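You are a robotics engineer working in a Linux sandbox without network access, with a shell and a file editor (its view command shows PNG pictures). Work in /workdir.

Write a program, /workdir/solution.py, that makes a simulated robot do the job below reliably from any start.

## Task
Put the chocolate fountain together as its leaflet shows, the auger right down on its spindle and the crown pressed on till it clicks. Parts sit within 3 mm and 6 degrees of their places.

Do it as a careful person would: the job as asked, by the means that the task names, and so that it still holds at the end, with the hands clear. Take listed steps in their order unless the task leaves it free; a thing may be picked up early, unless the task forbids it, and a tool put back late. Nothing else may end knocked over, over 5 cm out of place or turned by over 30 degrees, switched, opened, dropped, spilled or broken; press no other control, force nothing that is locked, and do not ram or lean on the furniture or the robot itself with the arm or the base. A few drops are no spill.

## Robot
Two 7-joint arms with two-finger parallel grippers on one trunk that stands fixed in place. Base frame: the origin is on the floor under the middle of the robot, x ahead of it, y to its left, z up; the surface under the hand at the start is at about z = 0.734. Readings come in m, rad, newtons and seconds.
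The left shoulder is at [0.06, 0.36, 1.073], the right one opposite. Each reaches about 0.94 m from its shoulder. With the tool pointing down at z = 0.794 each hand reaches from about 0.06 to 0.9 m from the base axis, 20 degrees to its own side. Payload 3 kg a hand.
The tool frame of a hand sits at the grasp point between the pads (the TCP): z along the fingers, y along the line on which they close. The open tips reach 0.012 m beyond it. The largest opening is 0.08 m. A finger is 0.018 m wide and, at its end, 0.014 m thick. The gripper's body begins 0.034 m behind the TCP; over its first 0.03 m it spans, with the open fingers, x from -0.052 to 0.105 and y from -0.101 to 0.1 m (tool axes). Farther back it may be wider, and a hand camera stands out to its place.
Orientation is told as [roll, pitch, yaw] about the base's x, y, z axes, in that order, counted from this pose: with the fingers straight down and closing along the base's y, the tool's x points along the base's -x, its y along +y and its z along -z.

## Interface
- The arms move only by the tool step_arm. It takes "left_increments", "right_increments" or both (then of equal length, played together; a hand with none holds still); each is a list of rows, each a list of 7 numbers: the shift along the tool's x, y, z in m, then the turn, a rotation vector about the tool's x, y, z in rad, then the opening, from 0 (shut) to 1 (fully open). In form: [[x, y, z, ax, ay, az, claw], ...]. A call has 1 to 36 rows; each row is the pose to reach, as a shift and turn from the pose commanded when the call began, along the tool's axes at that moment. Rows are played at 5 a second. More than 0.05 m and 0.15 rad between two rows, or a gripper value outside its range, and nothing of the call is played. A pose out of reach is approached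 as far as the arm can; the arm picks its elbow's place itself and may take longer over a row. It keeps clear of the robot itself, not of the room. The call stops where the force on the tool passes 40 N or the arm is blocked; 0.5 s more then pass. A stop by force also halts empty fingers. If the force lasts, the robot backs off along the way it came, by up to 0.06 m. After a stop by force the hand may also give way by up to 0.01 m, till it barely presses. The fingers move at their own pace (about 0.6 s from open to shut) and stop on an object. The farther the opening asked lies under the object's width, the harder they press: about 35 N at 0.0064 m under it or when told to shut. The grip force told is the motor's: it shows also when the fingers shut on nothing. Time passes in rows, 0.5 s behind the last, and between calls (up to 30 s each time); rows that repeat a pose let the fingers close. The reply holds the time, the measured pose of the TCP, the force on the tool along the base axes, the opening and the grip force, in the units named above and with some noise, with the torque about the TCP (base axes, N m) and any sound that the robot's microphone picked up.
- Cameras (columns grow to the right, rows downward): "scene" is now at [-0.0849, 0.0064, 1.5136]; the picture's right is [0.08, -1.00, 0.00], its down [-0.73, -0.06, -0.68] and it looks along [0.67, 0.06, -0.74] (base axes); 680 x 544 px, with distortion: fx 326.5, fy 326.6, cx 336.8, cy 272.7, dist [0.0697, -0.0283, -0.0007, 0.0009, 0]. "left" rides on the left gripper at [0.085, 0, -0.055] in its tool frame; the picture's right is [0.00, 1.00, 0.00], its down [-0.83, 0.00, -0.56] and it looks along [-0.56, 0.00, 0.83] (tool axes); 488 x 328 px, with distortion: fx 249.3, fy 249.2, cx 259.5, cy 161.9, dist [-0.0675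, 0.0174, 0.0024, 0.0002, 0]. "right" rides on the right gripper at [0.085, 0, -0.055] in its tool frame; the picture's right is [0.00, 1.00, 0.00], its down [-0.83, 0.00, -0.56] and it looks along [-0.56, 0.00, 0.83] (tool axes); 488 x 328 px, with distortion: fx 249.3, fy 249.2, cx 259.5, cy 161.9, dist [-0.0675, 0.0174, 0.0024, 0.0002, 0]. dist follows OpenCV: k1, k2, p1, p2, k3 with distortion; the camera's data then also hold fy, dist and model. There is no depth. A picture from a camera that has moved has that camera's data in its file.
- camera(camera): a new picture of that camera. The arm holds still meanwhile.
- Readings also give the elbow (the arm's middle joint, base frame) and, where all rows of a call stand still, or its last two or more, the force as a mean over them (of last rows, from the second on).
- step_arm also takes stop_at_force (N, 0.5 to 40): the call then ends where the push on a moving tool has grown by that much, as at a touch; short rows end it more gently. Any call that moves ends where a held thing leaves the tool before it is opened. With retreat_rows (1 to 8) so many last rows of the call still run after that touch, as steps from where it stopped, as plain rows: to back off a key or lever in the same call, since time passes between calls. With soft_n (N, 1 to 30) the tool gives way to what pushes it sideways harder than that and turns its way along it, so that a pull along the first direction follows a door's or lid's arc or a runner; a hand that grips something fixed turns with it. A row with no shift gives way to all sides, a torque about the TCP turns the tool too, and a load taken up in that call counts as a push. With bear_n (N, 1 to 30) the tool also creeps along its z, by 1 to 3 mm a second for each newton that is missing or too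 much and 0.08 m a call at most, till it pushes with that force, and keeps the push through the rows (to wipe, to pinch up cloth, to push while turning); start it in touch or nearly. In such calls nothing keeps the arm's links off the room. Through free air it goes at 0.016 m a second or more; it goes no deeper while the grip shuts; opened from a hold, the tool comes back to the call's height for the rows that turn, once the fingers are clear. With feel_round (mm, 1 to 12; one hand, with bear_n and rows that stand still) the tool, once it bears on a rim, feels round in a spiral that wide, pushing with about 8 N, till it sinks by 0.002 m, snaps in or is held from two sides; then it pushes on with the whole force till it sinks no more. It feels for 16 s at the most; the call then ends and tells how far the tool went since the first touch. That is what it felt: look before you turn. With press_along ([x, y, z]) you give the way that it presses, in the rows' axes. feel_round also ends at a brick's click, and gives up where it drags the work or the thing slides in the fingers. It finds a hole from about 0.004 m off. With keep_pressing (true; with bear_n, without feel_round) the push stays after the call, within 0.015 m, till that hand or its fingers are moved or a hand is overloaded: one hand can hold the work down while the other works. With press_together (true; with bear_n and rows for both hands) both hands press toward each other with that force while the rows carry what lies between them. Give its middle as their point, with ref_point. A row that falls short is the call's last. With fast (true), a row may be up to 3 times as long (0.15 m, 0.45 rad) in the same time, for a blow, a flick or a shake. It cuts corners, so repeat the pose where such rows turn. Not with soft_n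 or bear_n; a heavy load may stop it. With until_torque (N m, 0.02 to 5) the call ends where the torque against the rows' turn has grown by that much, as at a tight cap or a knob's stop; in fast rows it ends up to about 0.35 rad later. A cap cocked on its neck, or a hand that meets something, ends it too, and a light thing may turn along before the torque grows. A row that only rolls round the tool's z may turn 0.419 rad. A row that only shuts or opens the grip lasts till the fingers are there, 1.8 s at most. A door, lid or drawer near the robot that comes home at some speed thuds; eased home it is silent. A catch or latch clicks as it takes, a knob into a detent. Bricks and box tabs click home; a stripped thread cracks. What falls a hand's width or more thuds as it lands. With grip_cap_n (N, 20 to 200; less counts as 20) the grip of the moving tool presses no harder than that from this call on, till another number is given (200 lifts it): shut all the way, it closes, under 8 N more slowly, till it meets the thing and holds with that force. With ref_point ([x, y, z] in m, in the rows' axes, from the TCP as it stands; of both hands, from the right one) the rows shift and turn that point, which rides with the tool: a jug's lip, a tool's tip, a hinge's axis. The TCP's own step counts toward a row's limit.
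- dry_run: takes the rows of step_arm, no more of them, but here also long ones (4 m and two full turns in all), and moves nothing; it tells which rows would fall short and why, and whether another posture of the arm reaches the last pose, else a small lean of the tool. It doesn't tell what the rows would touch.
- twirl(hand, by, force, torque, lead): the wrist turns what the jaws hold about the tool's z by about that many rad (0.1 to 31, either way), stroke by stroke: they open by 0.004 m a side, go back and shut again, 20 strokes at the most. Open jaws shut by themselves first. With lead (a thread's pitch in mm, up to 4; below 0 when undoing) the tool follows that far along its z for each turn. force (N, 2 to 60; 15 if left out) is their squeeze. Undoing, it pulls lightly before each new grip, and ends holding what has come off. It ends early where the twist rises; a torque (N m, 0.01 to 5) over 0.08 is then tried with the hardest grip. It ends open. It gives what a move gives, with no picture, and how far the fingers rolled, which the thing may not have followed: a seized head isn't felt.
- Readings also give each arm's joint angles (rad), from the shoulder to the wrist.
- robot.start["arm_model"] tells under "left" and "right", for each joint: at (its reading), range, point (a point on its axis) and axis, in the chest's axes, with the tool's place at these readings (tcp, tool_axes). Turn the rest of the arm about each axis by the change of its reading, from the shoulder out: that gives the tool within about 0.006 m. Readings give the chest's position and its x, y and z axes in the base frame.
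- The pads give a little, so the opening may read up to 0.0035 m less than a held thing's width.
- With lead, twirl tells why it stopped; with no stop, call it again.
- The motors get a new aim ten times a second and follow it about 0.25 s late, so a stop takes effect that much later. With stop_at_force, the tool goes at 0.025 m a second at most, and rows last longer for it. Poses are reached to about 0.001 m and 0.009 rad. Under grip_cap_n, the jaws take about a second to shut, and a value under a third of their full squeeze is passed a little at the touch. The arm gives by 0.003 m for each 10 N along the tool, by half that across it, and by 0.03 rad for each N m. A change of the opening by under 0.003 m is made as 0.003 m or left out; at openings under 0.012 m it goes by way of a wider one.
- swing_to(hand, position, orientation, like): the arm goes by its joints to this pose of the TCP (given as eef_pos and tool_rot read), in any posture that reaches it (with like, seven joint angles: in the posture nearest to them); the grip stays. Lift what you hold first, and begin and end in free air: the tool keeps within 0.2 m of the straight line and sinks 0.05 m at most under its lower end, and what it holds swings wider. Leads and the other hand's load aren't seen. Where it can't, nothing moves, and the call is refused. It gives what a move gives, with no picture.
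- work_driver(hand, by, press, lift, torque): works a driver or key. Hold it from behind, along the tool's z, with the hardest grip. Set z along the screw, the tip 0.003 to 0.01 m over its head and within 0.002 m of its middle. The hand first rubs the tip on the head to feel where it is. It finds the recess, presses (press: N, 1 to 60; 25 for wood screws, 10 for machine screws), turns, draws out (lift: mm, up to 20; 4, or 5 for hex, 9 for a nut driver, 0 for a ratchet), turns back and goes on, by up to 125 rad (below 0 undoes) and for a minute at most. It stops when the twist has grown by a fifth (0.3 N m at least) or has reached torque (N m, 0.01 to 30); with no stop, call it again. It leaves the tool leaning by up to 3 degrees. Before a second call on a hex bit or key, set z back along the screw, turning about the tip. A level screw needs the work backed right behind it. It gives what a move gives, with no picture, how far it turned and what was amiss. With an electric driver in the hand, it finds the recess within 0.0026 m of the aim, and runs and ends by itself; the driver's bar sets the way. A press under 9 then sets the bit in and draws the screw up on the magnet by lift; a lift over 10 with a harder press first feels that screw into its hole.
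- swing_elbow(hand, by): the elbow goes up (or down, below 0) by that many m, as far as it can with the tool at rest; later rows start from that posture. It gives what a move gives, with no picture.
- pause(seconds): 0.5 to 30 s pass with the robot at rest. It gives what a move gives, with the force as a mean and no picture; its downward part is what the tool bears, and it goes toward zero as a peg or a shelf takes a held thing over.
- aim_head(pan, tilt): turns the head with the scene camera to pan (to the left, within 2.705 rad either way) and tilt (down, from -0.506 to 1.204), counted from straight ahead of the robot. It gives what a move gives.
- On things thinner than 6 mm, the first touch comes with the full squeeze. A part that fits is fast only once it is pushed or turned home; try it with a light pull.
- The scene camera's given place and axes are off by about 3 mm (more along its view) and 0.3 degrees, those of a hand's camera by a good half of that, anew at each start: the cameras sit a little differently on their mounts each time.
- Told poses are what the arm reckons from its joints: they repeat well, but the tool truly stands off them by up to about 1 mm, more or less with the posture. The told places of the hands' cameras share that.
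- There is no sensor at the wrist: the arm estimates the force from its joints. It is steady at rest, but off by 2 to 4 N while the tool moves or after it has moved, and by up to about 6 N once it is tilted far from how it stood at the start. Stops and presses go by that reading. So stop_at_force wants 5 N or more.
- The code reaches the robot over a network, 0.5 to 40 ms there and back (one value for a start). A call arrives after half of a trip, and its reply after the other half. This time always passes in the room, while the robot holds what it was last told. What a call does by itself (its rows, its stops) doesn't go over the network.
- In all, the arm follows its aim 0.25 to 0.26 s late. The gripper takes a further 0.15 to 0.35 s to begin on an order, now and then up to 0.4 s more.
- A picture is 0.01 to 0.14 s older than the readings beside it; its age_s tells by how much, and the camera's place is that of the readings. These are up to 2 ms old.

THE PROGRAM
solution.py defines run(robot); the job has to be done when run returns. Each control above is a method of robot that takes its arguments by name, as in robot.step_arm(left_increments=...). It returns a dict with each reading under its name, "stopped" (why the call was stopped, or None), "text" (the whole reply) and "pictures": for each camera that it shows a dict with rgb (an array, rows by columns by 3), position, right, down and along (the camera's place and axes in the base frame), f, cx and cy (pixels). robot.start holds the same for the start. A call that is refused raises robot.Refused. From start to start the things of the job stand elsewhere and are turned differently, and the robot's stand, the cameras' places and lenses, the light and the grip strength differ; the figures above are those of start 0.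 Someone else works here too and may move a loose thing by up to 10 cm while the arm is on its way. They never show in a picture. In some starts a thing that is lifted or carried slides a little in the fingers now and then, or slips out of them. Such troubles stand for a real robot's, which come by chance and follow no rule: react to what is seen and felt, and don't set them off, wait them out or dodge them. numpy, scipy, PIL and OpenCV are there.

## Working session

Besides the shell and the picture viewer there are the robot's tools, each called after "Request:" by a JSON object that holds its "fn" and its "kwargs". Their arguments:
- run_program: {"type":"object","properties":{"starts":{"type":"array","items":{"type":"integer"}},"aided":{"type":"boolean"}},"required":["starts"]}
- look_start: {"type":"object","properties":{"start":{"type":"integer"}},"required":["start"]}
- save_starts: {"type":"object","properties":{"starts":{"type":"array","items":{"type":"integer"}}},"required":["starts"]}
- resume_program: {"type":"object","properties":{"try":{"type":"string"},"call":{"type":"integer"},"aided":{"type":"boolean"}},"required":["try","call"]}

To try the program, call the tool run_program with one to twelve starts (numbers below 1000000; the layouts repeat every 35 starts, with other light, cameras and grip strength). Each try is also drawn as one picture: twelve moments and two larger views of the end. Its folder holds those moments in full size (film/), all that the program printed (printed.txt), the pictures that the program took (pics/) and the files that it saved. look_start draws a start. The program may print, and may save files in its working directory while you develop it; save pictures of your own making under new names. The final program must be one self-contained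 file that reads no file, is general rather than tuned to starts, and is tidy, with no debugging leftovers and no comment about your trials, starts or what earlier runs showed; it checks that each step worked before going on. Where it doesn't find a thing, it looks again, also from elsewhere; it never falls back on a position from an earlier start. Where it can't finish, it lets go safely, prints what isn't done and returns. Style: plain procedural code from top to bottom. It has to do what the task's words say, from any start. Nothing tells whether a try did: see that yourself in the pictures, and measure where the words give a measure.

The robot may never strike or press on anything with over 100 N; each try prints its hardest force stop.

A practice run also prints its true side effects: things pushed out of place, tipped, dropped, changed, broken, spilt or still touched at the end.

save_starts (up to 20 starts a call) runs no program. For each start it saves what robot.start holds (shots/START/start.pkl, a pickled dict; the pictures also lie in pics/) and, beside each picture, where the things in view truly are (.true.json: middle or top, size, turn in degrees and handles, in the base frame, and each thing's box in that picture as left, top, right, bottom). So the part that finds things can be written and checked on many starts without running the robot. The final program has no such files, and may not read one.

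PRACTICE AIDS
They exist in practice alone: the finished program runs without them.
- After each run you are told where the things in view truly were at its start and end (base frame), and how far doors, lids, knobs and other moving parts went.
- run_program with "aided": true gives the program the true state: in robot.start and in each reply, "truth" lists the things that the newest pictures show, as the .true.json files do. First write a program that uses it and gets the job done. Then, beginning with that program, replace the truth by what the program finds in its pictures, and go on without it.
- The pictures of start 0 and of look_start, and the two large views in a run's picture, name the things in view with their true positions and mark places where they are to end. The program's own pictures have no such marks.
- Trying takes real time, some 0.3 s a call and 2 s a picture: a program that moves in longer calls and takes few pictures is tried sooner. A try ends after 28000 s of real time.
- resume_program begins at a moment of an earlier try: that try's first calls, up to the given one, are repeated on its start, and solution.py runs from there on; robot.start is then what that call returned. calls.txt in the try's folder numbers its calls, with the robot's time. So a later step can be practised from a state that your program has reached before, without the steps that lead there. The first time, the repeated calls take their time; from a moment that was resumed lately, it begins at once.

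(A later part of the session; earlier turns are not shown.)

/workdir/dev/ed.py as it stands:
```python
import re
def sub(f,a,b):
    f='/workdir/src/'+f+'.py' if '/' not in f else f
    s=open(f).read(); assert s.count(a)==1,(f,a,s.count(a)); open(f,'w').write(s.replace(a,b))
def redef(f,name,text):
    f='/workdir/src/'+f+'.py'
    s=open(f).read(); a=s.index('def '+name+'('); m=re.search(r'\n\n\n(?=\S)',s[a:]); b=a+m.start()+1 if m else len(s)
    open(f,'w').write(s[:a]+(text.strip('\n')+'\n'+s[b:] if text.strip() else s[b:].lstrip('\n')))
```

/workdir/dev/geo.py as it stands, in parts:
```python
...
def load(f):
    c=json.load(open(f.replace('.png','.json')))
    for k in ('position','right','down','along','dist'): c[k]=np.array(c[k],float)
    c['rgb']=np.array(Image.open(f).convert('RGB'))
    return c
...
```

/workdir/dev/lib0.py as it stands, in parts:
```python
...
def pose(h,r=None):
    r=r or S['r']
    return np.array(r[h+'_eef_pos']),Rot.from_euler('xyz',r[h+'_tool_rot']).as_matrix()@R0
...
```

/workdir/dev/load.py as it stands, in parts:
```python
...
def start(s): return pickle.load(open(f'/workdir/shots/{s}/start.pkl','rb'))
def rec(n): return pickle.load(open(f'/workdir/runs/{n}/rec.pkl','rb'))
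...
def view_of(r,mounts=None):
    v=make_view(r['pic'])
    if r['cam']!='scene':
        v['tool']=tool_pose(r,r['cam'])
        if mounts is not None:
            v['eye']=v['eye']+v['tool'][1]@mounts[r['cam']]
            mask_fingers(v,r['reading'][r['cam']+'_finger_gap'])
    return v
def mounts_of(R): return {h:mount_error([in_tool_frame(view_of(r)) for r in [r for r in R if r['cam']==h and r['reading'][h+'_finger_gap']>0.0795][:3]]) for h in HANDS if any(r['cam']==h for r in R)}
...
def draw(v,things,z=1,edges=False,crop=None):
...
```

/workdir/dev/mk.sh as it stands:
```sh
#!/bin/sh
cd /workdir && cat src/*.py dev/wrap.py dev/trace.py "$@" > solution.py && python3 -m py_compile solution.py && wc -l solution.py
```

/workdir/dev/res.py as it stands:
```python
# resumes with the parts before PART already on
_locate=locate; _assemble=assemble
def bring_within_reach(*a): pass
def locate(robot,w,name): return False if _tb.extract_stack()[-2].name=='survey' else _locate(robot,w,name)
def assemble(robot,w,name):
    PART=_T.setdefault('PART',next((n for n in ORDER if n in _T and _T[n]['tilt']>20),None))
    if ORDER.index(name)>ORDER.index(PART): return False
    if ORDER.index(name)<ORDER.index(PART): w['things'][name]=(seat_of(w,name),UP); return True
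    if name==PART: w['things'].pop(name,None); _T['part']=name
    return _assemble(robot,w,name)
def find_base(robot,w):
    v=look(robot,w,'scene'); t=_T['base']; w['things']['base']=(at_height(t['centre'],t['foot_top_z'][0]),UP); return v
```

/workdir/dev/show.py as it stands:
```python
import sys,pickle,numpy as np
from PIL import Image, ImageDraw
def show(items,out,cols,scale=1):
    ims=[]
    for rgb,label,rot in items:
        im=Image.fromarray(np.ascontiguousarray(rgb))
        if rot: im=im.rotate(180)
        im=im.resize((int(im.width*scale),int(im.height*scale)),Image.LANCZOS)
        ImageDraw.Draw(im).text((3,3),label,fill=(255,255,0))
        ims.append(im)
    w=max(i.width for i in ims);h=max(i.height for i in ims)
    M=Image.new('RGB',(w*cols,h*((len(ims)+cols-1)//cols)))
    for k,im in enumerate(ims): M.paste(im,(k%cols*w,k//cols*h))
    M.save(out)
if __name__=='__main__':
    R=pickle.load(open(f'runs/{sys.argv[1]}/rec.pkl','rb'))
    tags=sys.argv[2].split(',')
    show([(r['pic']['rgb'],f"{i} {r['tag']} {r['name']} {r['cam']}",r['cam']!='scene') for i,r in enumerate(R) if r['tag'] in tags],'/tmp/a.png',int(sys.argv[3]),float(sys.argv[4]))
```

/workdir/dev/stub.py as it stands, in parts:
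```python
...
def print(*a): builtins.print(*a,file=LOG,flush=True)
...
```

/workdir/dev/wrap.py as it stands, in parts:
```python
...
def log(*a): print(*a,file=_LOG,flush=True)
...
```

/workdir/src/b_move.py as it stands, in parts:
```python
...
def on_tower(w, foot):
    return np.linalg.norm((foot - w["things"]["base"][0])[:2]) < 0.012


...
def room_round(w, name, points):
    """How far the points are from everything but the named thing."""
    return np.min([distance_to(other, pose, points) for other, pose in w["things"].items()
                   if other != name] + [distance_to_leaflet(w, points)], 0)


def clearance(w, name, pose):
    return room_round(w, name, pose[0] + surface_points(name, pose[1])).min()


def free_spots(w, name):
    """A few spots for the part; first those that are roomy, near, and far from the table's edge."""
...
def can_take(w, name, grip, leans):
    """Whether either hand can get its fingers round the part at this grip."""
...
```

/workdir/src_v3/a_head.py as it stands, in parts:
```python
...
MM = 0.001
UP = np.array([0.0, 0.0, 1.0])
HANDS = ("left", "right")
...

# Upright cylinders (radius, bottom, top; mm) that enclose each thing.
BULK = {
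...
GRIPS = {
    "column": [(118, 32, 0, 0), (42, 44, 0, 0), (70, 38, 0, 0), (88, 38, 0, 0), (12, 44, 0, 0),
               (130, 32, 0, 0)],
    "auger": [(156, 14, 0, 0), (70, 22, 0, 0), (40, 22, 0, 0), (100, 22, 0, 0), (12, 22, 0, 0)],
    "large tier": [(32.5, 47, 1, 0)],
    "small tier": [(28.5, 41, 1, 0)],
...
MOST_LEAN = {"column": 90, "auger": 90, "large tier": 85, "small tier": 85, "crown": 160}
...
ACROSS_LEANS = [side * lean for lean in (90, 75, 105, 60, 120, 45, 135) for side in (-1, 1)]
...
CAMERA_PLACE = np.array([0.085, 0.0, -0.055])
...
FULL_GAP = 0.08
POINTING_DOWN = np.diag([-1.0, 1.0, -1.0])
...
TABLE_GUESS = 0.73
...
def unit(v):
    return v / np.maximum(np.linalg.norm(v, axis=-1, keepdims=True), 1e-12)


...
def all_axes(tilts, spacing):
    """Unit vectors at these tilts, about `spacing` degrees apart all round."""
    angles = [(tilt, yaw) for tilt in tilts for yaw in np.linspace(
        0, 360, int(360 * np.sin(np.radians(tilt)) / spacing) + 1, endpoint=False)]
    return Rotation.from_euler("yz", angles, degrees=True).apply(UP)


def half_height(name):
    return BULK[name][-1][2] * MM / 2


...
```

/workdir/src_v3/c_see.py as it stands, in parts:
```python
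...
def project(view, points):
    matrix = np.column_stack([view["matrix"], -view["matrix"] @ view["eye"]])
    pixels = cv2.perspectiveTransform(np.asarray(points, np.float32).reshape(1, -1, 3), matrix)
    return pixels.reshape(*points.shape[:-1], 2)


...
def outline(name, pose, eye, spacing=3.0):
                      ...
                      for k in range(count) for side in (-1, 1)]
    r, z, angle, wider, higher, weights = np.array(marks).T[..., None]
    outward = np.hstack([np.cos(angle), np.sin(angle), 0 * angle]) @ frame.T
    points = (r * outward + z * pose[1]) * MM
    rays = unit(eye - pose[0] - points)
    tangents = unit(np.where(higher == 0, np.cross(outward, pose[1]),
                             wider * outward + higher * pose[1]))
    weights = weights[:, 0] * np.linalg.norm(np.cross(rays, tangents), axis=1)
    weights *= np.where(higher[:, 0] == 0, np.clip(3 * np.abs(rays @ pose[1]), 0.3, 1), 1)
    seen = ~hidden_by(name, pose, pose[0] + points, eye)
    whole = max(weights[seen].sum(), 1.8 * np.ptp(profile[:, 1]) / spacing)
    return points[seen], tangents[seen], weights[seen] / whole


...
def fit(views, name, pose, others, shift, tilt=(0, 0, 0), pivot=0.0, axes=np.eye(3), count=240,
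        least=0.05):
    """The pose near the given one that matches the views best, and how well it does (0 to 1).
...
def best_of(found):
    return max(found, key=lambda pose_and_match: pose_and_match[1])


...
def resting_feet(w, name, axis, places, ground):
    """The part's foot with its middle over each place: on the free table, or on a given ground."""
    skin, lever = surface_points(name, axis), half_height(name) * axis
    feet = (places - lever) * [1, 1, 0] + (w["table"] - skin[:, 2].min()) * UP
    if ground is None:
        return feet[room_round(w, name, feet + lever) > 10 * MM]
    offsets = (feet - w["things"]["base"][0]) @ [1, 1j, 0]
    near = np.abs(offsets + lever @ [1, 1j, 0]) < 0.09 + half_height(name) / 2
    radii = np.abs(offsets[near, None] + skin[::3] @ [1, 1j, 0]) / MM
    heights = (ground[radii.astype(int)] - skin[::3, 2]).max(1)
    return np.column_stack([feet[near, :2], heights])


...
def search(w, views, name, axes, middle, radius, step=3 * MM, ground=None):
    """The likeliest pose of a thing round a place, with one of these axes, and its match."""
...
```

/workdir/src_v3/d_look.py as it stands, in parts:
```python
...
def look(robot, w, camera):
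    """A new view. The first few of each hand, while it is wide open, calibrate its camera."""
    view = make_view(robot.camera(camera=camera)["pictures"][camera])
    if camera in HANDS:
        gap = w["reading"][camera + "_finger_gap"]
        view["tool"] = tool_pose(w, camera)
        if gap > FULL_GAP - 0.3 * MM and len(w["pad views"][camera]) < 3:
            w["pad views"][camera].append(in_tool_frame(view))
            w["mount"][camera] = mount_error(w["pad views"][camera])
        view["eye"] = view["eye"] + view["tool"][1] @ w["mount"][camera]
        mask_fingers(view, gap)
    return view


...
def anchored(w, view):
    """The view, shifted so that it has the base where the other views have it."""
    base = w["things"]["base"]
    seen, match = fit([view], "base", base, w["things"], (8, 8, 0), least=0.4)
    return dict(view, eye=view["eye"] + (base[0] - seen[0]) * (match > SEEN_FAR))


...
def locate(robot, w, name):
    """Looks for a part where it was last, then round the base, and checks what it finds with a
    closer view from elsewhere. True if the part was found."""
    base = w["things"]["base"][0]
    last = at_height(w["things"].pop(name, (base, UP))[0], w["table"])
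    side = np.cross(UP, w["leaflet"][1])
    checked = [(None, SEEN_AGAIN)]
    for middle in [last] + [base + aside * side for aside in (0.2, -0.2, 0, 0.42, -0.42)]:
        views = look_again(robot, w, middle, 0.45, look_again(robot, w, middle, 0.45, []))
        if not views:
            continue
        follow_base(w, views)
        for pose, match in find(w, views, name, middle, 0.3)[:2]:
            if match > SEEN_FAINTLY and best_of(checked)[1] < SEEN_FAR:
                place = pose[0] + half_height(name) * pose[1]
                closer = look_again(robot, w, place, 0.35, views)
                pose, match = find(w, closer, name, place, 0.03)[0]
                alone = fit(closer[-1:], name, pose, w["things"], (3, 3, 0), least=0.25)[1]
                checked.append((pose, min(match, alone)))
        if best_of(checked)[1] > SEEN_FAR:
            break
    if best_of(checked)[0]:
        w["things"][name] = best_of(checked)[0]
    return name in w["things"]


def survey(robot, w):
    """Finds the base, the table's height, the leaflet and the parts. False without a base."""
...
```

```bash
cd /workdir && grep -vE "pic|search base|on_tower|x189" runs/040_start98/log.txt | sed -n 14,70p | tr -s ' ' | cut -c1-110
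```

```text
 search column x1 m 0.16 tilt 0.0 err [ 121.2 -188.6 47.1] true tilt 90
 search column x62 m 0.28 tilt 90.1 err [ 0.6 1.3 -1.3] true tilt 90
! find column m 0.25 tilt 90.1 err [ 0.6 1.3 -1.3] true tilt 90 r 346 z 23
 search column x1 m 0.06 tilt 0.0 err [ 1.1 -57.9 47.1] true tilt 90
 search column x62 m 0.28 tilt 90.0 err [ 0.9 0.8 -0.3] true tilt 90
! find column m 0.25 tilt 90.0 err [ 0.9 0.8 -0.3] true tilt 90 r 346 z 23
 fit locate column (3, 3, 0) m 0.17 d [ 0.2 -0.1 0. ] tilt 90.0 err [ 1.1 0.7 -0.3] true tilt 90
 search column x1 m 0.10 tilt 0.0 err [-156.2 -430.9 47.1] true tilt 90
 search column x62 m 0.20 tilt 179.2 err [-160.7 -447.5 16.8] true tilt 90
! find column m 0.17 tilt 179.2 err [-160.7 -447.5 16.8] true tilt 90 r 346 z 23
 fit locate column (3, 3, 0) m 0.37 d [0. 0. 0.] tilt 179.2 err [-160.7 -447.5 16.8] true tilt 90
 search column x1 m 0.17 tilt 0.0 err [-165.8 -463.5 47.1] true tilt 90
 search column x62 m 0.23 tilt 90.0 err [-277.5 -243.3 -0.9] true tilt 90
! find column m 0.20 tilt 90.0 err [-277.5 -243.3 -0.9] true tilt 90 r 346 z 23
 search column x1 m 0.05 tilt 0.0 err [-274. -218.4 47.1] true tilt 90
 search column x62 m 0.15 tilt 90.2 err [-323.4 -295. -0.9] true tilt 90
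! find column m 0.12 tilt 90.2 err [-323.4 -295. -0.9] true tilt 90 r 346 z 23
 fit locate column (3, 3, 0) m -0.01 d [0.1 0.9 0. ] tilt 90.2 err [-323.4 -294.1 -0.9] true tilt 90
 search column x1 m 0.14 tilt 0.0 err [ 64.5 -201.4 47.1] true tilt 90
 search column x62 m 0.26 tilt 90.0 err [-316.7 -584.7 -1.4] true tilt 90
! find column m 0.23 tilt 90.0 err [-316.7 -584.7 -1.4] true tilt 90 r 346 z 23
 search column x1 m 0.11 tilt 0.0 err [-318.5 -531.6 47.1] true tilt 90
 search column x62 m 0.18 tilt 89.9 err [-316.7 -584.5 -1.3] true tilt 90
! find column m 0.15 tilt 89.9 err [-316.7 -584.5 -1.3] true tilt 90 r 346 z 23
 fit locate column (3, 3, 0) m 0.05 d [-0.1 0.1 0. ] tilt 89.9 err [-316.8 -584.4 -1.3] true tilt 90
 search column x1 m 0.17 tilt 0.0 err [ 73. -114.3 47.1] true tilt 90
 search column x62 m 0.19 tilt 89.7 err [573.4 149.8 -0.7] true tilt 90
! find column m 0.17 tilt 0.0 err [ 73. -114.3 47.1] true tilt 90 r 346 z 23
 search column x1 m 0.13 tilt 0.0 err [-171.3 -549.9 47.1] true tilt 90
 search column x62 m 0.27 tilt 90.0 err [-555.2 -835.2 -0.9] true tilt 90
! find column m 0.24 tilt 90.0 err [-555.2 -835.2 -0.9] true tilt 90 r 346 z 23
 search column x1 m 0.07 tilt 0.0 err [-570. -894.9 47.1] true tilt 90
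 search column x62 m 0.21 tilt 89.8 err [-555.6 -836.1 -1.2] true tilt 90
! find column m 0.18 tilt 89.8 err [-555.6 -836.1 -1.2] true tilt 90 r 346 z 23
 fit locate column (3, 3, 0) m 0.04 d [ 0.2 -0.8 0. ] tilt 89.8 err [-555.4 -836.8 -1.2] true tilt 90
 search column x1 m 0.07 tilt 0.0 err [ -33.2 -452.4 47.1] true tilt 90
 search column x62 m 0.13 tilt 90.0 err [ -48.1 -464.4 -2. ] true tilt 90
! find column m 0.21 tilt 13.3 err [ -32.9 -363.5 129. ] true tilt 90 r 346 z 23
 fit locate column (3, 3, 0) m 0.39 d [0. 0. 0.] tilt 13.3 err [ -32.8 -363.5 129. ] true tilt 90
 !locate column False
 !assemble column False
```

```bash
cd /workdir && cat > dev/y1.py <<'EOF'
from load import *
R=rec('040_start98'); M=mounts_of(R); t=R[-1]['T']['column']; print(t)
c=np.array(t['centre']); 
K=[k for k,r in enumerate(R) if 'column' in r['fresh'] and r['cam']!='scene']; print(K)
V={k:view_of(R[k],M) for k in K}
p,m=best_of(fit([V[k] for k in K],'column',(c-a*.07,a),{},(3,3,1),(0,0,8),.07) for a in all_axes([90],10)); print(p,m)
I=[]
for k in K:
    q,m=fit([V[k]],'column',p,{},(3,3,0))
    if m and len(I)<12: I+=[(draw(V[k],[],crop=None) if 0 else draw(V[k],[('column',q)],crop=380),f'{k} {m:.2f}',0),(draw(V[k],[('column',q)],edges=True,crop=380),'',0)]
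show(I,'/tmp/a.png',4)
EOF
python3 dev/y1.py
```

```text
Traceback (most recent call last):
  File "/workdir/dev/y1.py", line 2, in <module>
    R=rec('040_start98'); M=mounts_of(R); t=R[-1]['T']['column']; print(t)
                            ~~~~~~~~~^^^
  File "/workdir/dev/load.py", line 18, in mounts_of
    def mounts_of(R): return {h:mount_error([in_tool_frame(view_of(r)) for r in [r for r in R if r['cam']==h and r['reading'][h+'_finger_gap']>0.0795][:3]]) for h in HANDS if any(r['cam']==h for r in R)}
                                ~~~~~~~~~~~^^^^^^^^^^^^^^^^^^^^^^^^^^^^^^^^^^^^^^^^^^^^^^^^^^^^^^^^^^^^^^^^^^^^^^^^^^^^^^^^^^^^^^^^^^^^^^^^^^^^^^^^^^^^^^^^^
  File "/workdir/src/c_see.py", line 90, in mount_error
    expected = expected_edges(views[0], points, tangents, np.ones(len(points)) / len(points))
                              ~~~~~^^^
IndexError: list index out of range
```

View /tmp/a.png

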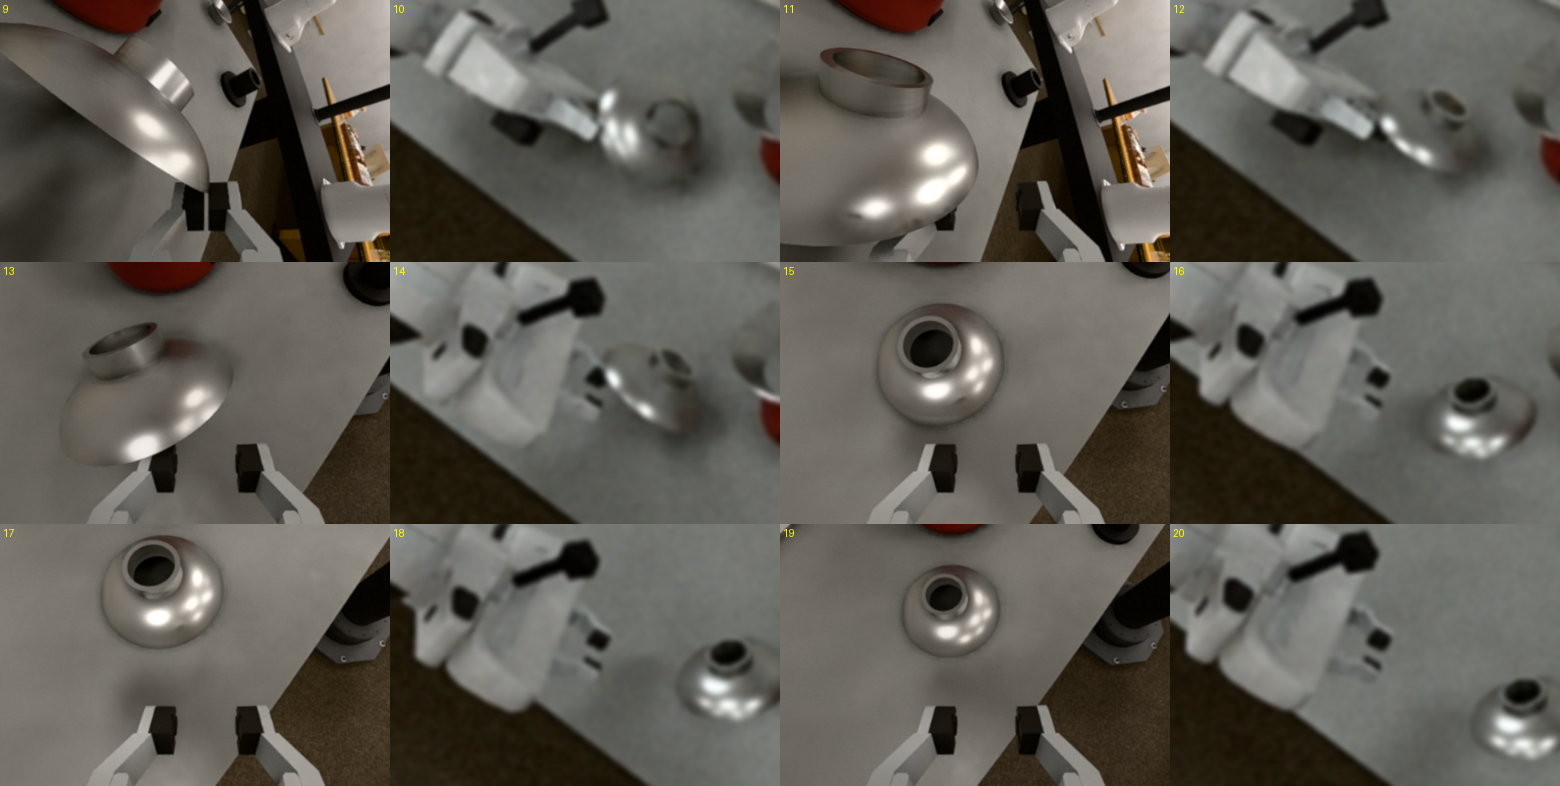

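```bash
cd /workdir && sed -i 's/>0.0795/>0.078/' dev/load.py && echo "print([(r['cam'][0],r['reading'].get(r['cam']+'_finger_gap')) for r in R[:9]],M)" >> dev/y1.py && python3 dev/y1.py
```

```text
{'name': 'fountain column', 'centre': [0.763, 0.437, 0.76], 'size': [0.044, 0.044, 0.14], 'yaw': 167.0, 'tilt': 90, 'foot_top_z': [0.73, 0.791]}
[1, 2, 3, 4, 5, 6, 7, 8, 9, 10, 11, 12, 13, 14, 15, 16, 17, 18, 19, 20, 21, 22]
(array([0.75, 0.37, 0.76]), array([0.23, 0.97, 0.  ])) 0.31342256969309
[('s', None), ('l', 0.0795), ('l', 0.0795), ('l', 0.0795), ('l', 0.0795), ('l', 0.0795), ('l', 0.0795), ('l', 0.0795), ('l', 0.0795)] {'left': array([ 0.,  0., -0.]), 'right': array([ 0.,  0., -0.])}
```

View /tmp/a.png

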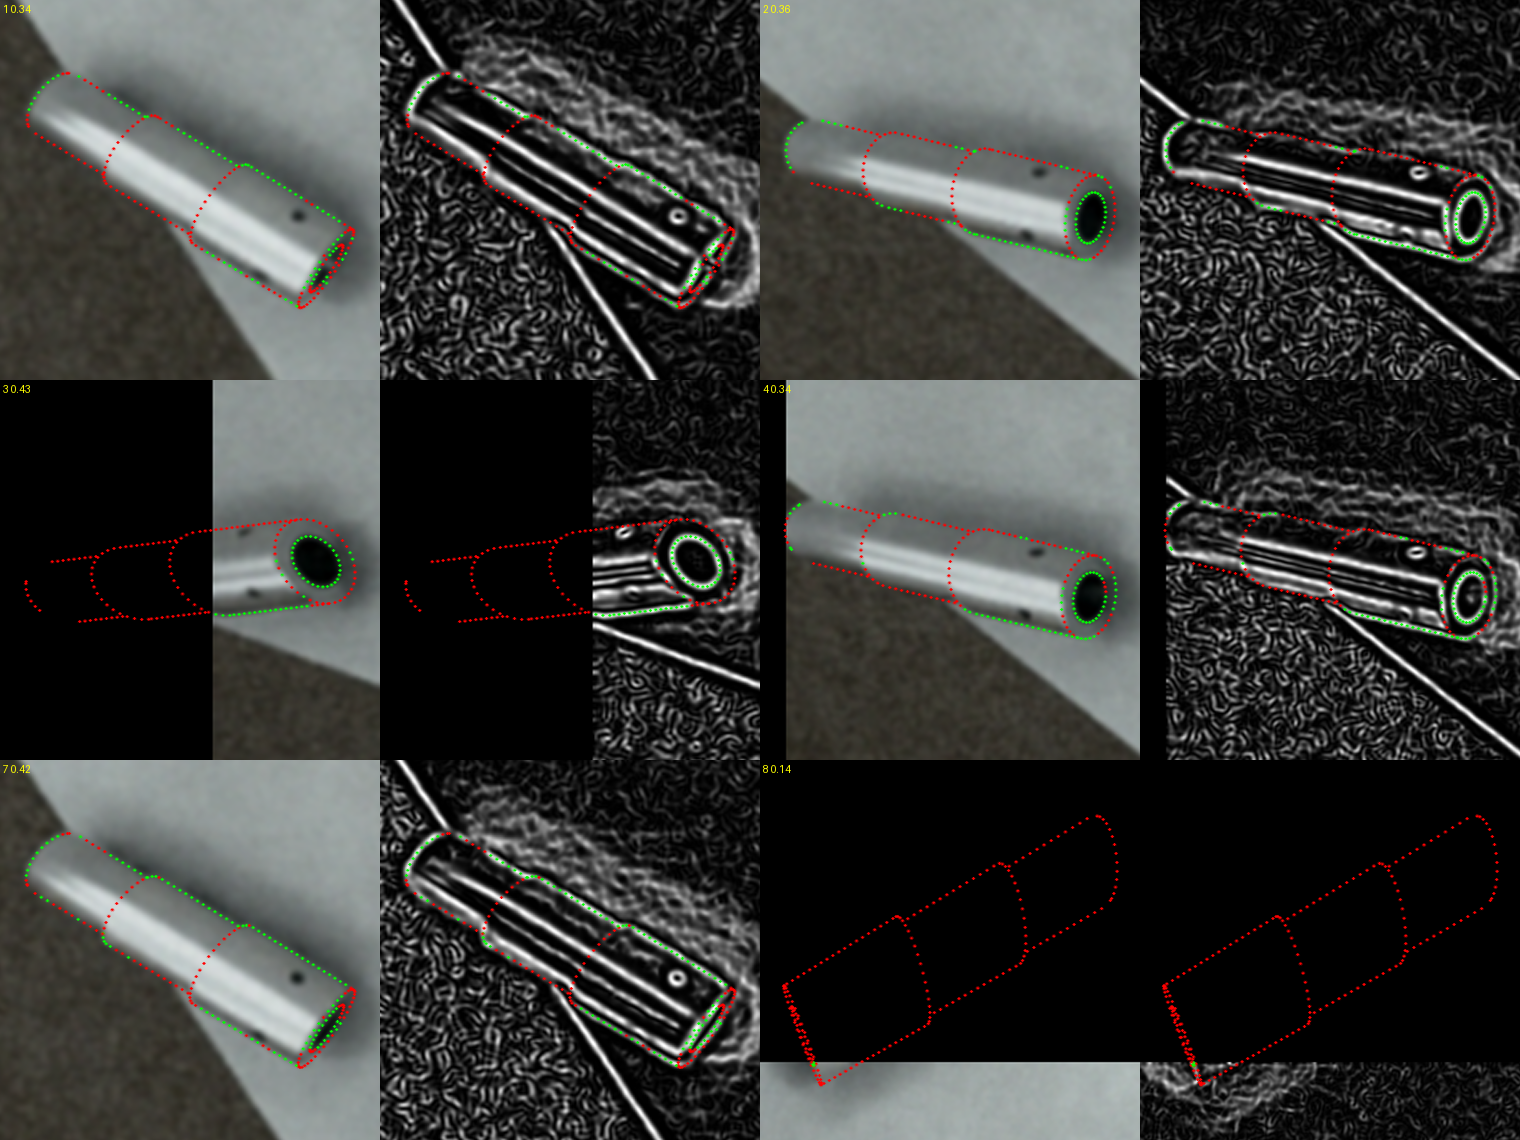

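```bash
cd /workdir && cat > dev/replay.py <<'EOF'
from load import *
import load
def pics(run):
    out=[]
    for f in sorted(glob.glob(f'runs/{run}/pics/*.png')):
        if '/000_' in f: continue
        p=json.load(open(f[:-3]+'json')); p['rgb']=cv2.imread(f)[...,::-1].copy(); out.append((f.split('_')[-1][:-4],p,f[-13:]))
    return out
class Bot:
    def __init__(s,run):
        s.P=pics(run); s.k=0; st=start(0)
        s.w={"reading": dict(st), "heard": "", "opening": dict.fromkeys(HANDS, 1.0),"arms": st["arm_model"], "chest": np.array(st["chest position"]),
         "pad views": {hand: [] for hand in HANDS}, "mount": dict.fromkeys(HANDS, np.zeros(3)),"table": TABLE_GUESS, "things": {}, "leaflet": None, "failed postures": [], "done": []}
    def camera(s,camera):
        c,p,f=s.P[s.k]; s.k+=1; assert c==camera
        if c!='scene':
            y=np.array(p['right']); z=unit(-.56*np.array(p['down'])+.83*np.array(p['along'])); F=np.column_stack([np.cross(y,z),y,z])
            s.w['reading'][c+'_eef_pos']=p['position']-F@CAMERA_PLACE; s.w['reading'][c+'_tool_rot']=Rotation.from_matrix(F@POINTING_DOWN).as_euler('xyz')
        return {'pictures':{c:p}}
load.park=lambda *a:True
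def _lda(robot,w,target,*a):
    v=look(robot,w,robot.P[robot.k][0]); print('   pic',robot.P[robot.k-1][2],'target at px',project(v,target[None])[0].round()); return [v]
load.look_down_at=_lda
if __name__=='__main__':
    b=Bot(sys.argv[1]); w=b.w; survey(b,w); b.k+=int(sys.argv[3]); n=sys.argv[2]; pickle.dump((w,b.k),open('/tmp/w0.pkl','wb'))
    _f=find; _fit=fit
    def f(*a):
        r=_f(*a); print(' find',[((p[0]+p[1]*half_height(n)).round(3).tolist(),p[1].round(2).tolist(),round(m,2)) for p,m in r[:2]]); return r
    def g(*a,**k):
        r=_fit(*a,**k)
        if k.get('least')==.25: print('  alone',round(r[1],2))
        return r
    load.find=f; load.fit=g
    print(locate(b,w,n),w['things'].get(n)); pickle.dump(w,open('/tmp/w.pkl','wb'))
EOF
python3 dev/replay.py 039_start98 column 2 2>&1 | cut -c1-150
```

```text
   pic /007_left.png target at px [517. 238.]
   pic /009_left.png target at px [519. 240.]
   pic /011_left.png target at px [519. 238.]
   pic /031_left.png target at px [517. 239.]
   pic /035_left.png target at px [519. 236.]
 find [([0.765, 0.438, 0.76], [0.23, 0.97, 0.0], 0.21), ([0.615, 0.031, 0.815], [0.31, 0.45, 0.83], 0.14)]
   pic /038_left.png target at px [518. 220.]
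 find [([0.765, 0.438, 0.76], [0.23, 0.97, 0.0], 0.22), ([0.791, 0.492, 0.808], [0.0, 0.0, 1.0], 0.05)]
  alone 0.27
   pic /041_left.png target at px [520. 238.]
   pic /044_left.png target at px [519. 238.]
 find [([0.765, 0.438, 0.76], [0.23, 0.97, -0.0], 0.25), ([0.625, 0.068, 0.844], [-0.28, -0.4, -0.87], 0.18)]
   pic /047_left.png target at px [520. 204.]
 find [([0.765, 0.438, 0.76], [0.23, 0.97, -0.0], 0.25), ([0.764, 0.379, 0.808], [0.0, 0.0, 1.0], 0.05)]
  alone 0.17
   pic /050_left.png target at px [518. 239.]
 find [([0.604, -0.01, 0.778], [-0.01, -0.01, -1.0], 0.17), ([0.621, 0.039, 0.903], [0.08, 0.08, -0.99], 0.15)]
  alone 0.35
   pic /053_left.png target at px [518. 238.]
   pic 056_right.png target at px [516. 236.]
 find [([0.486, 0.194, 0.76], [0.71, 0.71, -0.0], 0.2), ([0.598, -0.027, 0.808], [0.0, 0.0, 1.0], 0.16)]
   pic 059_right.png target at px [486. 381.]
 find [([0.486, 0.194, 0.76], [0.71, 0.71, -0.0], 0.11), ([0.505, 0.232, 0.808], [0.0, 0.0, 1.0], 0.06)]
  alone 0.01
   pic 063_right.png target at px [517. 237.]
   pic 066_right.png target at px [516. 234.]
 find [([0.584, 0.3, 0.759], [0.71, 0.7, 0.0], 0.25), ([0.738, 0.091, 0.882], [0.07, -0.11, 0.99], 0.16)]
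   pic /071_left.png target at px [503. 228.]
 find [([0.584, 0.3, 0.76], [0.71, 0.7, 0.0], 0.16), ([0.595, 0.334, 0.808], [0.0, 0.0, 1.0], 0.06)]
  alone 0.02
   pic /074_left.png target at px [520. 202.]
   pic /076_left.png target at px [517. 199.]
 find [([1.277, 0.537, 0.759], [-0.62, 0.78, -0.0], 0.23), ([0.829, 0.29, 0.808], [0.0, 0.0, 1.0], 0.18)]
   pic /081_left.png target at px [  768. -1063.]
 find [([1.281, 0.531, 0.759], [-0.62, 0.78, -0.01], 0.23), ([1.227, 0.573, 0.808], [0.0, 0.0, 1.0], 0.1)]
  alone 0.0
   pic 086_right.png target at px [621. 829.]
 find [([0.829, 0.29, 0.808], [0.0, 0.0, 1.0], 0.18), ([0.829, 0.291, 0.811], [0.01, 0.0, -1.0], 0.11)]
  alone 0.0
   pic 089_right.png target at px [517. 237.]
   pic 093_right.png target at px [722. 454.]
 find [([0.368, 0.054, 0.759], [0.73, 0.68, 0.0], 0.18), ([0.59, -0.116, 0.808], [0.0, 0.0, 1.0], 0.16)]
False None
```

```bash
cd /workdir && cat > dev/y2.py <<'EOF'
from load import *
from q6 import top
w=pickle.load(open('/tmp/w.pkl','rb')); n='column'
a=unit(np.array([.23,.97,0])); w['things'][n]=(np.array([.765,.438,.76])-.07*a,a)
print(w['table'],{k:v[0].round(3).tolist() for k,v in w['things'].items()},w['leaflet'])
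leans = sorted((lean for lean in range(-160, 161, 10) if abs(lean) <= MOST_LEAN[n]), key=abs)
print('take',[l for l in leans if can_take(w,n,GRIPS[n][0],[l])],[int(can_take(w,n,g,ACROSS_LEANS)) for g in GRIPS[n]])
S=free_spots(w,n); print(np.array(S))
for f in (plan_standing_up,plan_laying_free,plan_shift):
    t=time.time(); p=f(w,n); print(f.__name__,p and (p['hand'],p.get('hold'),p.get('place')),time.time()-t)
EOF
python3 dev/y2.py
```

```text
0.7379186642685126 {'base': [0.731, 0.093, 0.738], 'large tier': [0.88, 0.25, 0.738], 'small tier': [0.599, -0.033, 0.738], 'stand': [0.5, 0.017, 0.738], 'auger': [0.5, 0.017, 0.746], 'crown': [0.448, -0.069, 0.738], 'column': [0.749, 0.37, 0.76]} (array([ 0.79, -0.11,  0.74]), array([ 0.69, -0.73,  0.  ]))
take [-70, 70, -80, 80, -90, 90] [1, 1, 1, 1, 1, 1]
[[ 0.72  0.3   0.74]
 [ 0.79  0.39  0.74]
 [ 0.58  0.08  0.74]
 [ 0.71 -0.06  0.74]
 [ 0.65  0.26  0.74]
 [ 0.56  0.16  0.74]]
plan_standing_up ('left', ((118, 32, 0, 0), np.float64(0.0), np.float64(1.2217304763960306)), array([0.72, 0.3 , 0.74])) 1.2996013164520264
plan_laying_free ('left', ((42, 44, 0, 0), np.float64(3.141592653589793), np.float64(-1.5707963267948966)), array([0.7 , 0.27, 0.74])) 2.8900198936462402
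plan_shift ('left', None, None) 0.8247296810150146
```

```bash
cd /workdir && cat > dev/y3.py <<'EOF'
from replay import *
b=Bot('039_start98'); w,k=pickle.load(open('/tmp/w0.pkl','rb')); b.w=w; b.k=k; n='column'
a=unit(np.array([.23,.97,0])); p=(np.array([.765,.438,.76])-.07*a,a)
V=[look(b,w,b.P[b.k][0]) for _ in range(6)]; A=[anchored(w,v) for v in V]; I=[]
print(w['mount'])
p,m=fit(A[:4],n,p,{},(3,3,3),(3,3,3),.07); print(p,m)
for v,a in zip(V,A):
    q,m=fit([a],n,p,{},(3,3,0)); r,k=fit([a],n,p,{},(6,6,6),(4,4,4),.07)
    print((a['eye']-v['eye'])/MM,(q[0]-p[0])/MM,round(m,2),(r[0]-p[0])/MM,r[1],round(k,2))
for a in (A[1],A[5]):
    q,m=fit([a],n,p,{},(3,3,0)); I+=[(draw(a,[(n,q)],crop=380),f'{m:.2f}',0),(draw(a,[(n,q)],edges=True,crop=380),'',0)]
show(I,'/tmp/a.png',4)
EOF
python3 dev/y3.py
```

```text
{'left': array([ 0.,  0., -0.]), 'right': array([0., 0., 0.])}
(array([0.75, 0.37, 0.76]), array([0.23, 0.97, 0.  ])) 0.28096701900790627
[0.04 0.78 0.  ] [0.01 0.51 0.  ] 0.28 [0.27 0.69 0.21] [ 0.23  0.97 -0.01] 0.28
[ 2.57 -0.6   0.  ] [0.07 0.04 0.  ] 0.2 [-5.18  0.79 -4.16] [ 0.22  0.97 -0.02] 0.26
[ 1.23 -1.38  0.  ] [-0.1  -1.19  0.  ] 0.27 [-0.32 -1.34 -4.67] [0.23 0.97 0.02] 0.28
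[ 0.06 -0.31  0.  ] [-0.14 -0.24  0.  ] 0.4 [-1.06  0.59 -1.97] [0.24 0.97 0.  ] 0.41
[2.7  0.24 0.  ] [0.14 0.5  0.  ] 0.2 [ 0.63  1.22 -4.23] [0.24 0.97 0.06] 0.25
[ 2.69 -0.09  0.  ] [-0.01 -0.46  0.  ] 0.17 [ 0.67  0.21 -1.88] [0.22 0.97 0.04] 0.18
```

View /tmp/a.png

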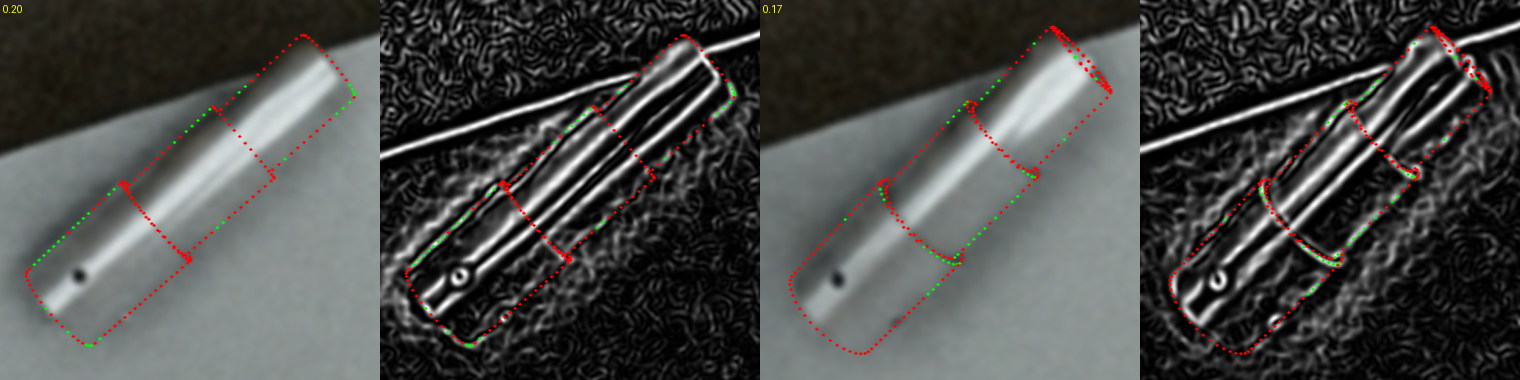

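```bash
cd /workdir && cat > /tmp/s.py <<'EOF'
import glob,re,numpy as np,collections
D=collections.defaultdict(list); Rf=collections.defaultdict(list)
for f in sorted(glob.glob('runs/*/log.txt')):
    L=[l.strip() for l in open(f)]
    for i,l in enumerate(L):
        m=re.match(r'fit locate (.*?) \(3, 3, 0\) m (\S+) .*tilt (\S+) err \[(.*?)\]',l)
        if m:
            k=re.search(r'find .* m (\S+)',L[i-1]); e=np.linalg.norm([float(x) for x in m[4].split()])
            if k: D[m[1],e<15].append((float(k[1]),float(m[2]),int(float(m[3]))))
        m=re.match(r'fit reach_for (column) \[([73]) .*? m (\S+) .*tilt (\S+) err \[(.*?)\] true tilt (\d+)',l)
        if m and int(m[6])>20: Rf[m[2]].append((float(m[3]),int(np.linalg.norm([float(x) for x in m[5].split()]))))
for k,v in sorted(D.items()):
    v=sorted(v,key=lambda x:min(x[0],x[1]+.1),reverse=not k[1]); print(k,len(v),v[:9])
for k,v in Rf.items(): print(k,sorted(v))
EOF
python3 /tmp/s.py; N=column SP=6 timeout 550 python3 dev/cases.py 015 016 017 018 019
```

```text
('auger', np.False_) 20 [(0.37, 0.45, 12), (0.3, 0.54, 16), (0.27, 0.36, 26), (0.24, 0.29, 87), (0.21, 0.26, 88), (0.2, 0.21, 86), (0.2, 0.26, 90), (0.2, 0.22, 85), (0.19, 0.24, 84)]
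('auger', np.True_) 34 [(0.28, 0.31, 128), (0.29, 0.32, 90), (0.33, 0.42, 89), (0.35, 0.4, 90), (0.37, 0.37, 90), (0.37, 0.43, 89), (0.39, 0.38, 90), (0.4, 0.41, 89), (0.41, 0.45, 28)]
('column', np.False_) 13 [(0.21, 0.39, 13), (0.2, 0.36, 9), (0.17, 0.21, 60), (0.17, 0.37, 179), (0.16, 0.29, 90), (0.15, 0.07, 89), (0.15, 0.05, 89), (0.15, 0.05, 89), (0.14, 0.34, 178)]
('column', np.True_) 20 [(0.21, 0.21, 90), (0.23, 0.41, 84), (0.25, 0.17, 90), (0.28, 0.26, 89), (0.28, 0.45, 89), (0.28, 0.46, 89), (0.28, 0.31, 89), (0.28, 0.38, 86), (0.29, 0.28, 89)]
('crown', np.False_) 51 [(0.45, 0.54, 180), (0.43, 0.55, 180), (0.39, 0.38, 69), (0.37, 0.37, 69), (0.35, 0.5, 180), (0.28, 0.29, 69), (0.28, 0.45, 24), (0.28, 0.49, 69), (0.27, 0.28, 0)]
('crown', np.True_) 43 [(0.22, 0.17, 69), (0.23, 0.42, 69), (0.23, 0.2, 69), (0.23, 0.17, 69), (0.23, 0.18, 69), (0.24, 0.23, 69), (0.24, 0.21, 69), (0.24, 0.22, 69), (0.28, 0.28, 69)]
('large tier', np.False_) 16 [(0.5, 0.52, 180), (0.3, 0.33, 137), (0.27, 0.3, 137), (0.26, 0.3, 137), (0.26, 0.31, 137), (0.23, 0.23, 137), (0.22, 0.31, 137), (0.19, 0.11, 104), (0.19, 0.33, 137)]
('large tier', np.True_) 32 [(0.25, 0.34, 137), (0.38, 0.5, 126), (0.38, 0.42, 180), (0.4, 0.43, 180), (0.42, 0.44, 180), (0.43, 0.44, 180), (0.44, 0.43, 180), (0.44, 0.49, 180), (0.45, 0.5, 180)]
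('small tier', np.False_) 18 [(0.44, 0.46, 180), (0.43, 0.47, 180), (0.42, 0.45, 180), (0.41, 0.46, 180), (0.38, 0.5, 180), (0.37, 0.43, 180), (0.37, 0.41, 180), (0.36, 0.48, 180), (0.36, 0.42, 180)]
('small tier', np.True_) 61 [(0.3, 0.4, 180), (0.31, 0.4, 128), (0.32, 0.38, 180), (0.33, 0.4, 180), (0.33, 0.39, 180), (0.33, 0.38, 180), (0.33, 0.39, 180), (0.34, 0.38, 180), (0.34, 0.34, 180)]
015_start19:6 column tt90 z22 | table 0.32 e1 (17s) fount 0.27 e294 (10s)
015_start20:6 column tt90 z22 | table 0.45 e1 (19s) fount 0.27 e355 (10s)
015_start26:6 column tt90 z22 | table 0.36 e2 (16s) fount 0.21 e282 (10s)
015_start26:23 column tt90 z22 | table 0.37 e1 (16s) fount 0.23 e207 (10s)
015_start26:28 column tt90 z22 | table 0.36 e2 (15s) fount 0.22 e195 (12s)
016_start1:6 column tt90 z22 | table 0.34 e1 (18s) fount 0.20 e221 (9s)
016_start25:6 column tt90 z22 | table 0.42 e10 (19s) fount 0.21 e312 (10s)
016_start32:6 column tt90 z22 | table 0.29 e20 (17s) fount 0.33 e1 (10s)
016_start32:11 column tt90 z22 | table 0.31 e1 (16s) fount 0.23 e240 (10s)
019_start12:6 column tt86 z103 | table 0.29 e148 (14s) fount 0.32 e1 (10s)
```

```bash
cd /workdir && grep -h "fit reach_for column" runs/*/log.txt | grep -E "true tilt (8|9)[0-9]" | grep -vE "column (\[2|2|\(2)" | sed -E 's/.*column (.{2}).* m ([0-9.]+) .*err \[(.*)\].*/\1 \2/' | sort | tr '\n' ';'; cat > /tmp/e.py <<'EOF'
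import sys; sys.path.insert(0,'dev')
from ed import *
sub('c_see','''    weights *= np.where(higher[:, 0] == 0, np.clip(3 * np.abs(rays @ pose[1]), 0.3, 1), 1)
''','''    facing, on_step = 3 * rays @ pose[1], (name == "column") & np.isin(z[:, 0], COLUMN_STEPS)
    clarity = np.where(on_step, np.clip(facing, 0, 1), np.clip(np.abs(facing), 0.3, 1))
    weights *= np.where(higher[:, 0] == 0, clarity, 1)
''')
sub('a_head','''# Upright cylinders (radius''','''# The heights (mm) of the column's steps, whose rims show only from its narrow end.
COLUMN_STEPS = (55, 100)

# Upright cylinders (radius''')
sub('d_look','''                checked.append((pose, min(match, alone)))
''','''                inside_another = abs(pose[1][2]) > 0.9 and clearance(w, name, pose) < -8 * MM
                doubt = 0.06 * (inside_another and not on_tower(w, pose[0]) and name != "auger")
                checked.append((pose, min(match, 1.4 * alone) - doubt))
''')
EOF
python3 /tmp/e.py; echo; python3 dev/y3.py;  N=column SP=6 timeout 550 python3 dev/cases.py 015 016 019
```

```text
(3 0.45;(3 0.45;(3 0.46;(3 0.53;(3 0.53;(3 0.55;(3 0.57;(3 0.59;(3 0.62;(3 0.62;(7 0.04;(7 0.06;(7 0.07;(7 0.07;(7 0.10;(7 0.11;(7 0.16;(7 0.21;(7 0.22;(7 0.23;(7 0.38;(7 0.41;(7 0.43;(7 0.48;(7 0.51;(7 0.53;(7 0.57;(7 0.58;(7 0.62;(7 0.67;
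{'left': array([ 0.,  0., -0.]), 'right': array([0., 0., 0.])}
(array([0.75, 0.37, 0.76]), array([ 0.23,  0.97, -0.  ])) 0.3137277050498742
[0.04 0.78 0.  ] [0.05 0.55 0.  ] 0.32 [ 0.41  1.37 -1.41] [ 0.23  0.97 -0.01] 0.33
[ 2.57 -0.6   0.  ] [0.11 0.06 0.  ] 0.21 [-5.18  0.87 -3.69] [ 0.23  0.97 -0.03] 0.28
[ 1.23 -1.38  0.  ] [-0.08 -1.24  0.  ] 0.27 [-0.26 -1.34 -4.61] [0.23 0.97 0.02] 0.28
[ 0.06 -0.31  0.  ] [-0.12 -0.2   0.  ] 0.47 [-0.74  0.26 -1.35] [0.24 0.97 0.  ] 0.48
[2.7  0.24 0.  ] [0.19 0.51 0.  ] 0.2 [ 0.91  1.19 -6.41] [0.22 0.97 0.06] 0.24
[ 2.69 -0.09  0.  ] [ 0.05 -0.43  0.  ] 0.17 [ 0.73  0.21 -2.37] [0.22 0.97 0.04] 0.18
015_start19:6 column tt90 z22 | table 0.36 e1 (19s) fount 0.27 e280 (9s)
015_start20:6 column tt90 z22 | table 0.50 e1 (15s) fount 0.30 e344 (9s)
015_start26:6 column tt90 z22 | table 0.42 e2 (16s) fount 0.24 e305 (9s)
015_start26:23 column tt90 z22 | table 0.41 e1 (14s) fount 0.25 e282 (9s)
015_start26:28 column tt90 z22 | table 0.41 e2 (15s) fount 0.24 e195 (10s)
016_start1:6 column tt90 z22 | table 0.38 e2 (17s) fount 0.24 e221 (9s)
016_start25:6 column tt90 z22 | table 0.47 e10 (20s) fount 0.24 e293 (10s)
016_start32:6 column tt90 z22 | table 0.33 e20 (16s) fount 0.37 e1 (9s)
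016_start32:11 column tt90 z22 | table 0.34 e1 (16s) fount 0.26 e245 (9s)
019_start12:6 column tt86 z103 | table 0.33 e149 (15s) fount 0.38 e1 (11s)
```

```bash
cd /workdir && cat > /tmp/e.py <<'EOF'
import sys; sys.path.insert(0,'dev')
from ed import *
sub('d_look','''                inside_another = abs(pose[1][2]) > 0.9 and clearance(w, name, pose) < -8 * MM
                doubt = 0.06 * (inside_another and not on_tower(w, pose[0]) and name != "auger")
                checked.append((pose, min(match, 1.4 * alone) - doubt))
''','''                checked.append((pose, min(match, 1.5 * alone)))
''')
sub('c_see','''room_round(w, name, feet + lever) > 10 * MM]''','''room_round(w, name, feet + lever - abs(lever[2]) * UP) > 10 * MM]''')
sub('d_look','gap > FULL_GAP - 0.3 * MM','gap > FULL_GAP - 0.3 * MM')
EOF
python3 /tmp/e.py; cat > dev/peek.py <<'EOF'
ATTEMPTS=5
_look=look
def look(robot,w,camera):
    if camera in HANDS and w['reading'][camera+'_finger_gap']>.079: w['reading']=dict(w['reading'],**{camera+'_finger_gap':.08})
    return _look(robot,w,camera)
EOF
sh dev/mk.sh dev/res.py dev/peek.py
```

```text
1695 solution.py
```

Request:
{"fn": "resume_program", "kwargs": {"try": "039_start98", "call": 24, "aided": true}}

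```text
start 98: the program ran to its end; ended at 232 s after 84 calls; force stops 0; side effects: none; picture: runs/041_start98/film.png
truly, at the start (base frame, m): fountain base middle [0.729, 0.093, 0.787], turned -30.0 degrees; fountain column middle [0.708, 0.336, 0.808], turned 58.0 degrees; fountain auger middle [0.497, 0.016, 0.831], turned -133.0 degrees; large fountain tier middle [0.877, 0.249, 0.757], turned 93.0 degrees; small fountain tier middle [0.597, -0.033, 0.755], turned -153.0 degrees; fountain crown middle [0.446, -0.07, 0.749], turned 136.0 degrees; auger stand middle [0.497, 0.016, 0.761], turned -133.0 degrees
truly, at the end (base frame, m): fountain base middle [0.729, 0.093, 0.787], turned -30.0 degrees; fountain column middle [0.729, 0.092, 0.874], turned -51.0 degrees; fountain auger middle [0.497, 0.016, 0.831], turned -133.0 degrees; large fountain tier middle [0.877, 0.249, 0.757], turned 93.0 degrees; small fountain tier middle [0.597, -0.033, 0.755], turned -153.0 degrees; fountain crown middle [0.446, -0.07, 0.749], turned 136.0 degrees
Not done: these parts are not on the fountain: auger, large tier, small tier, crown
```

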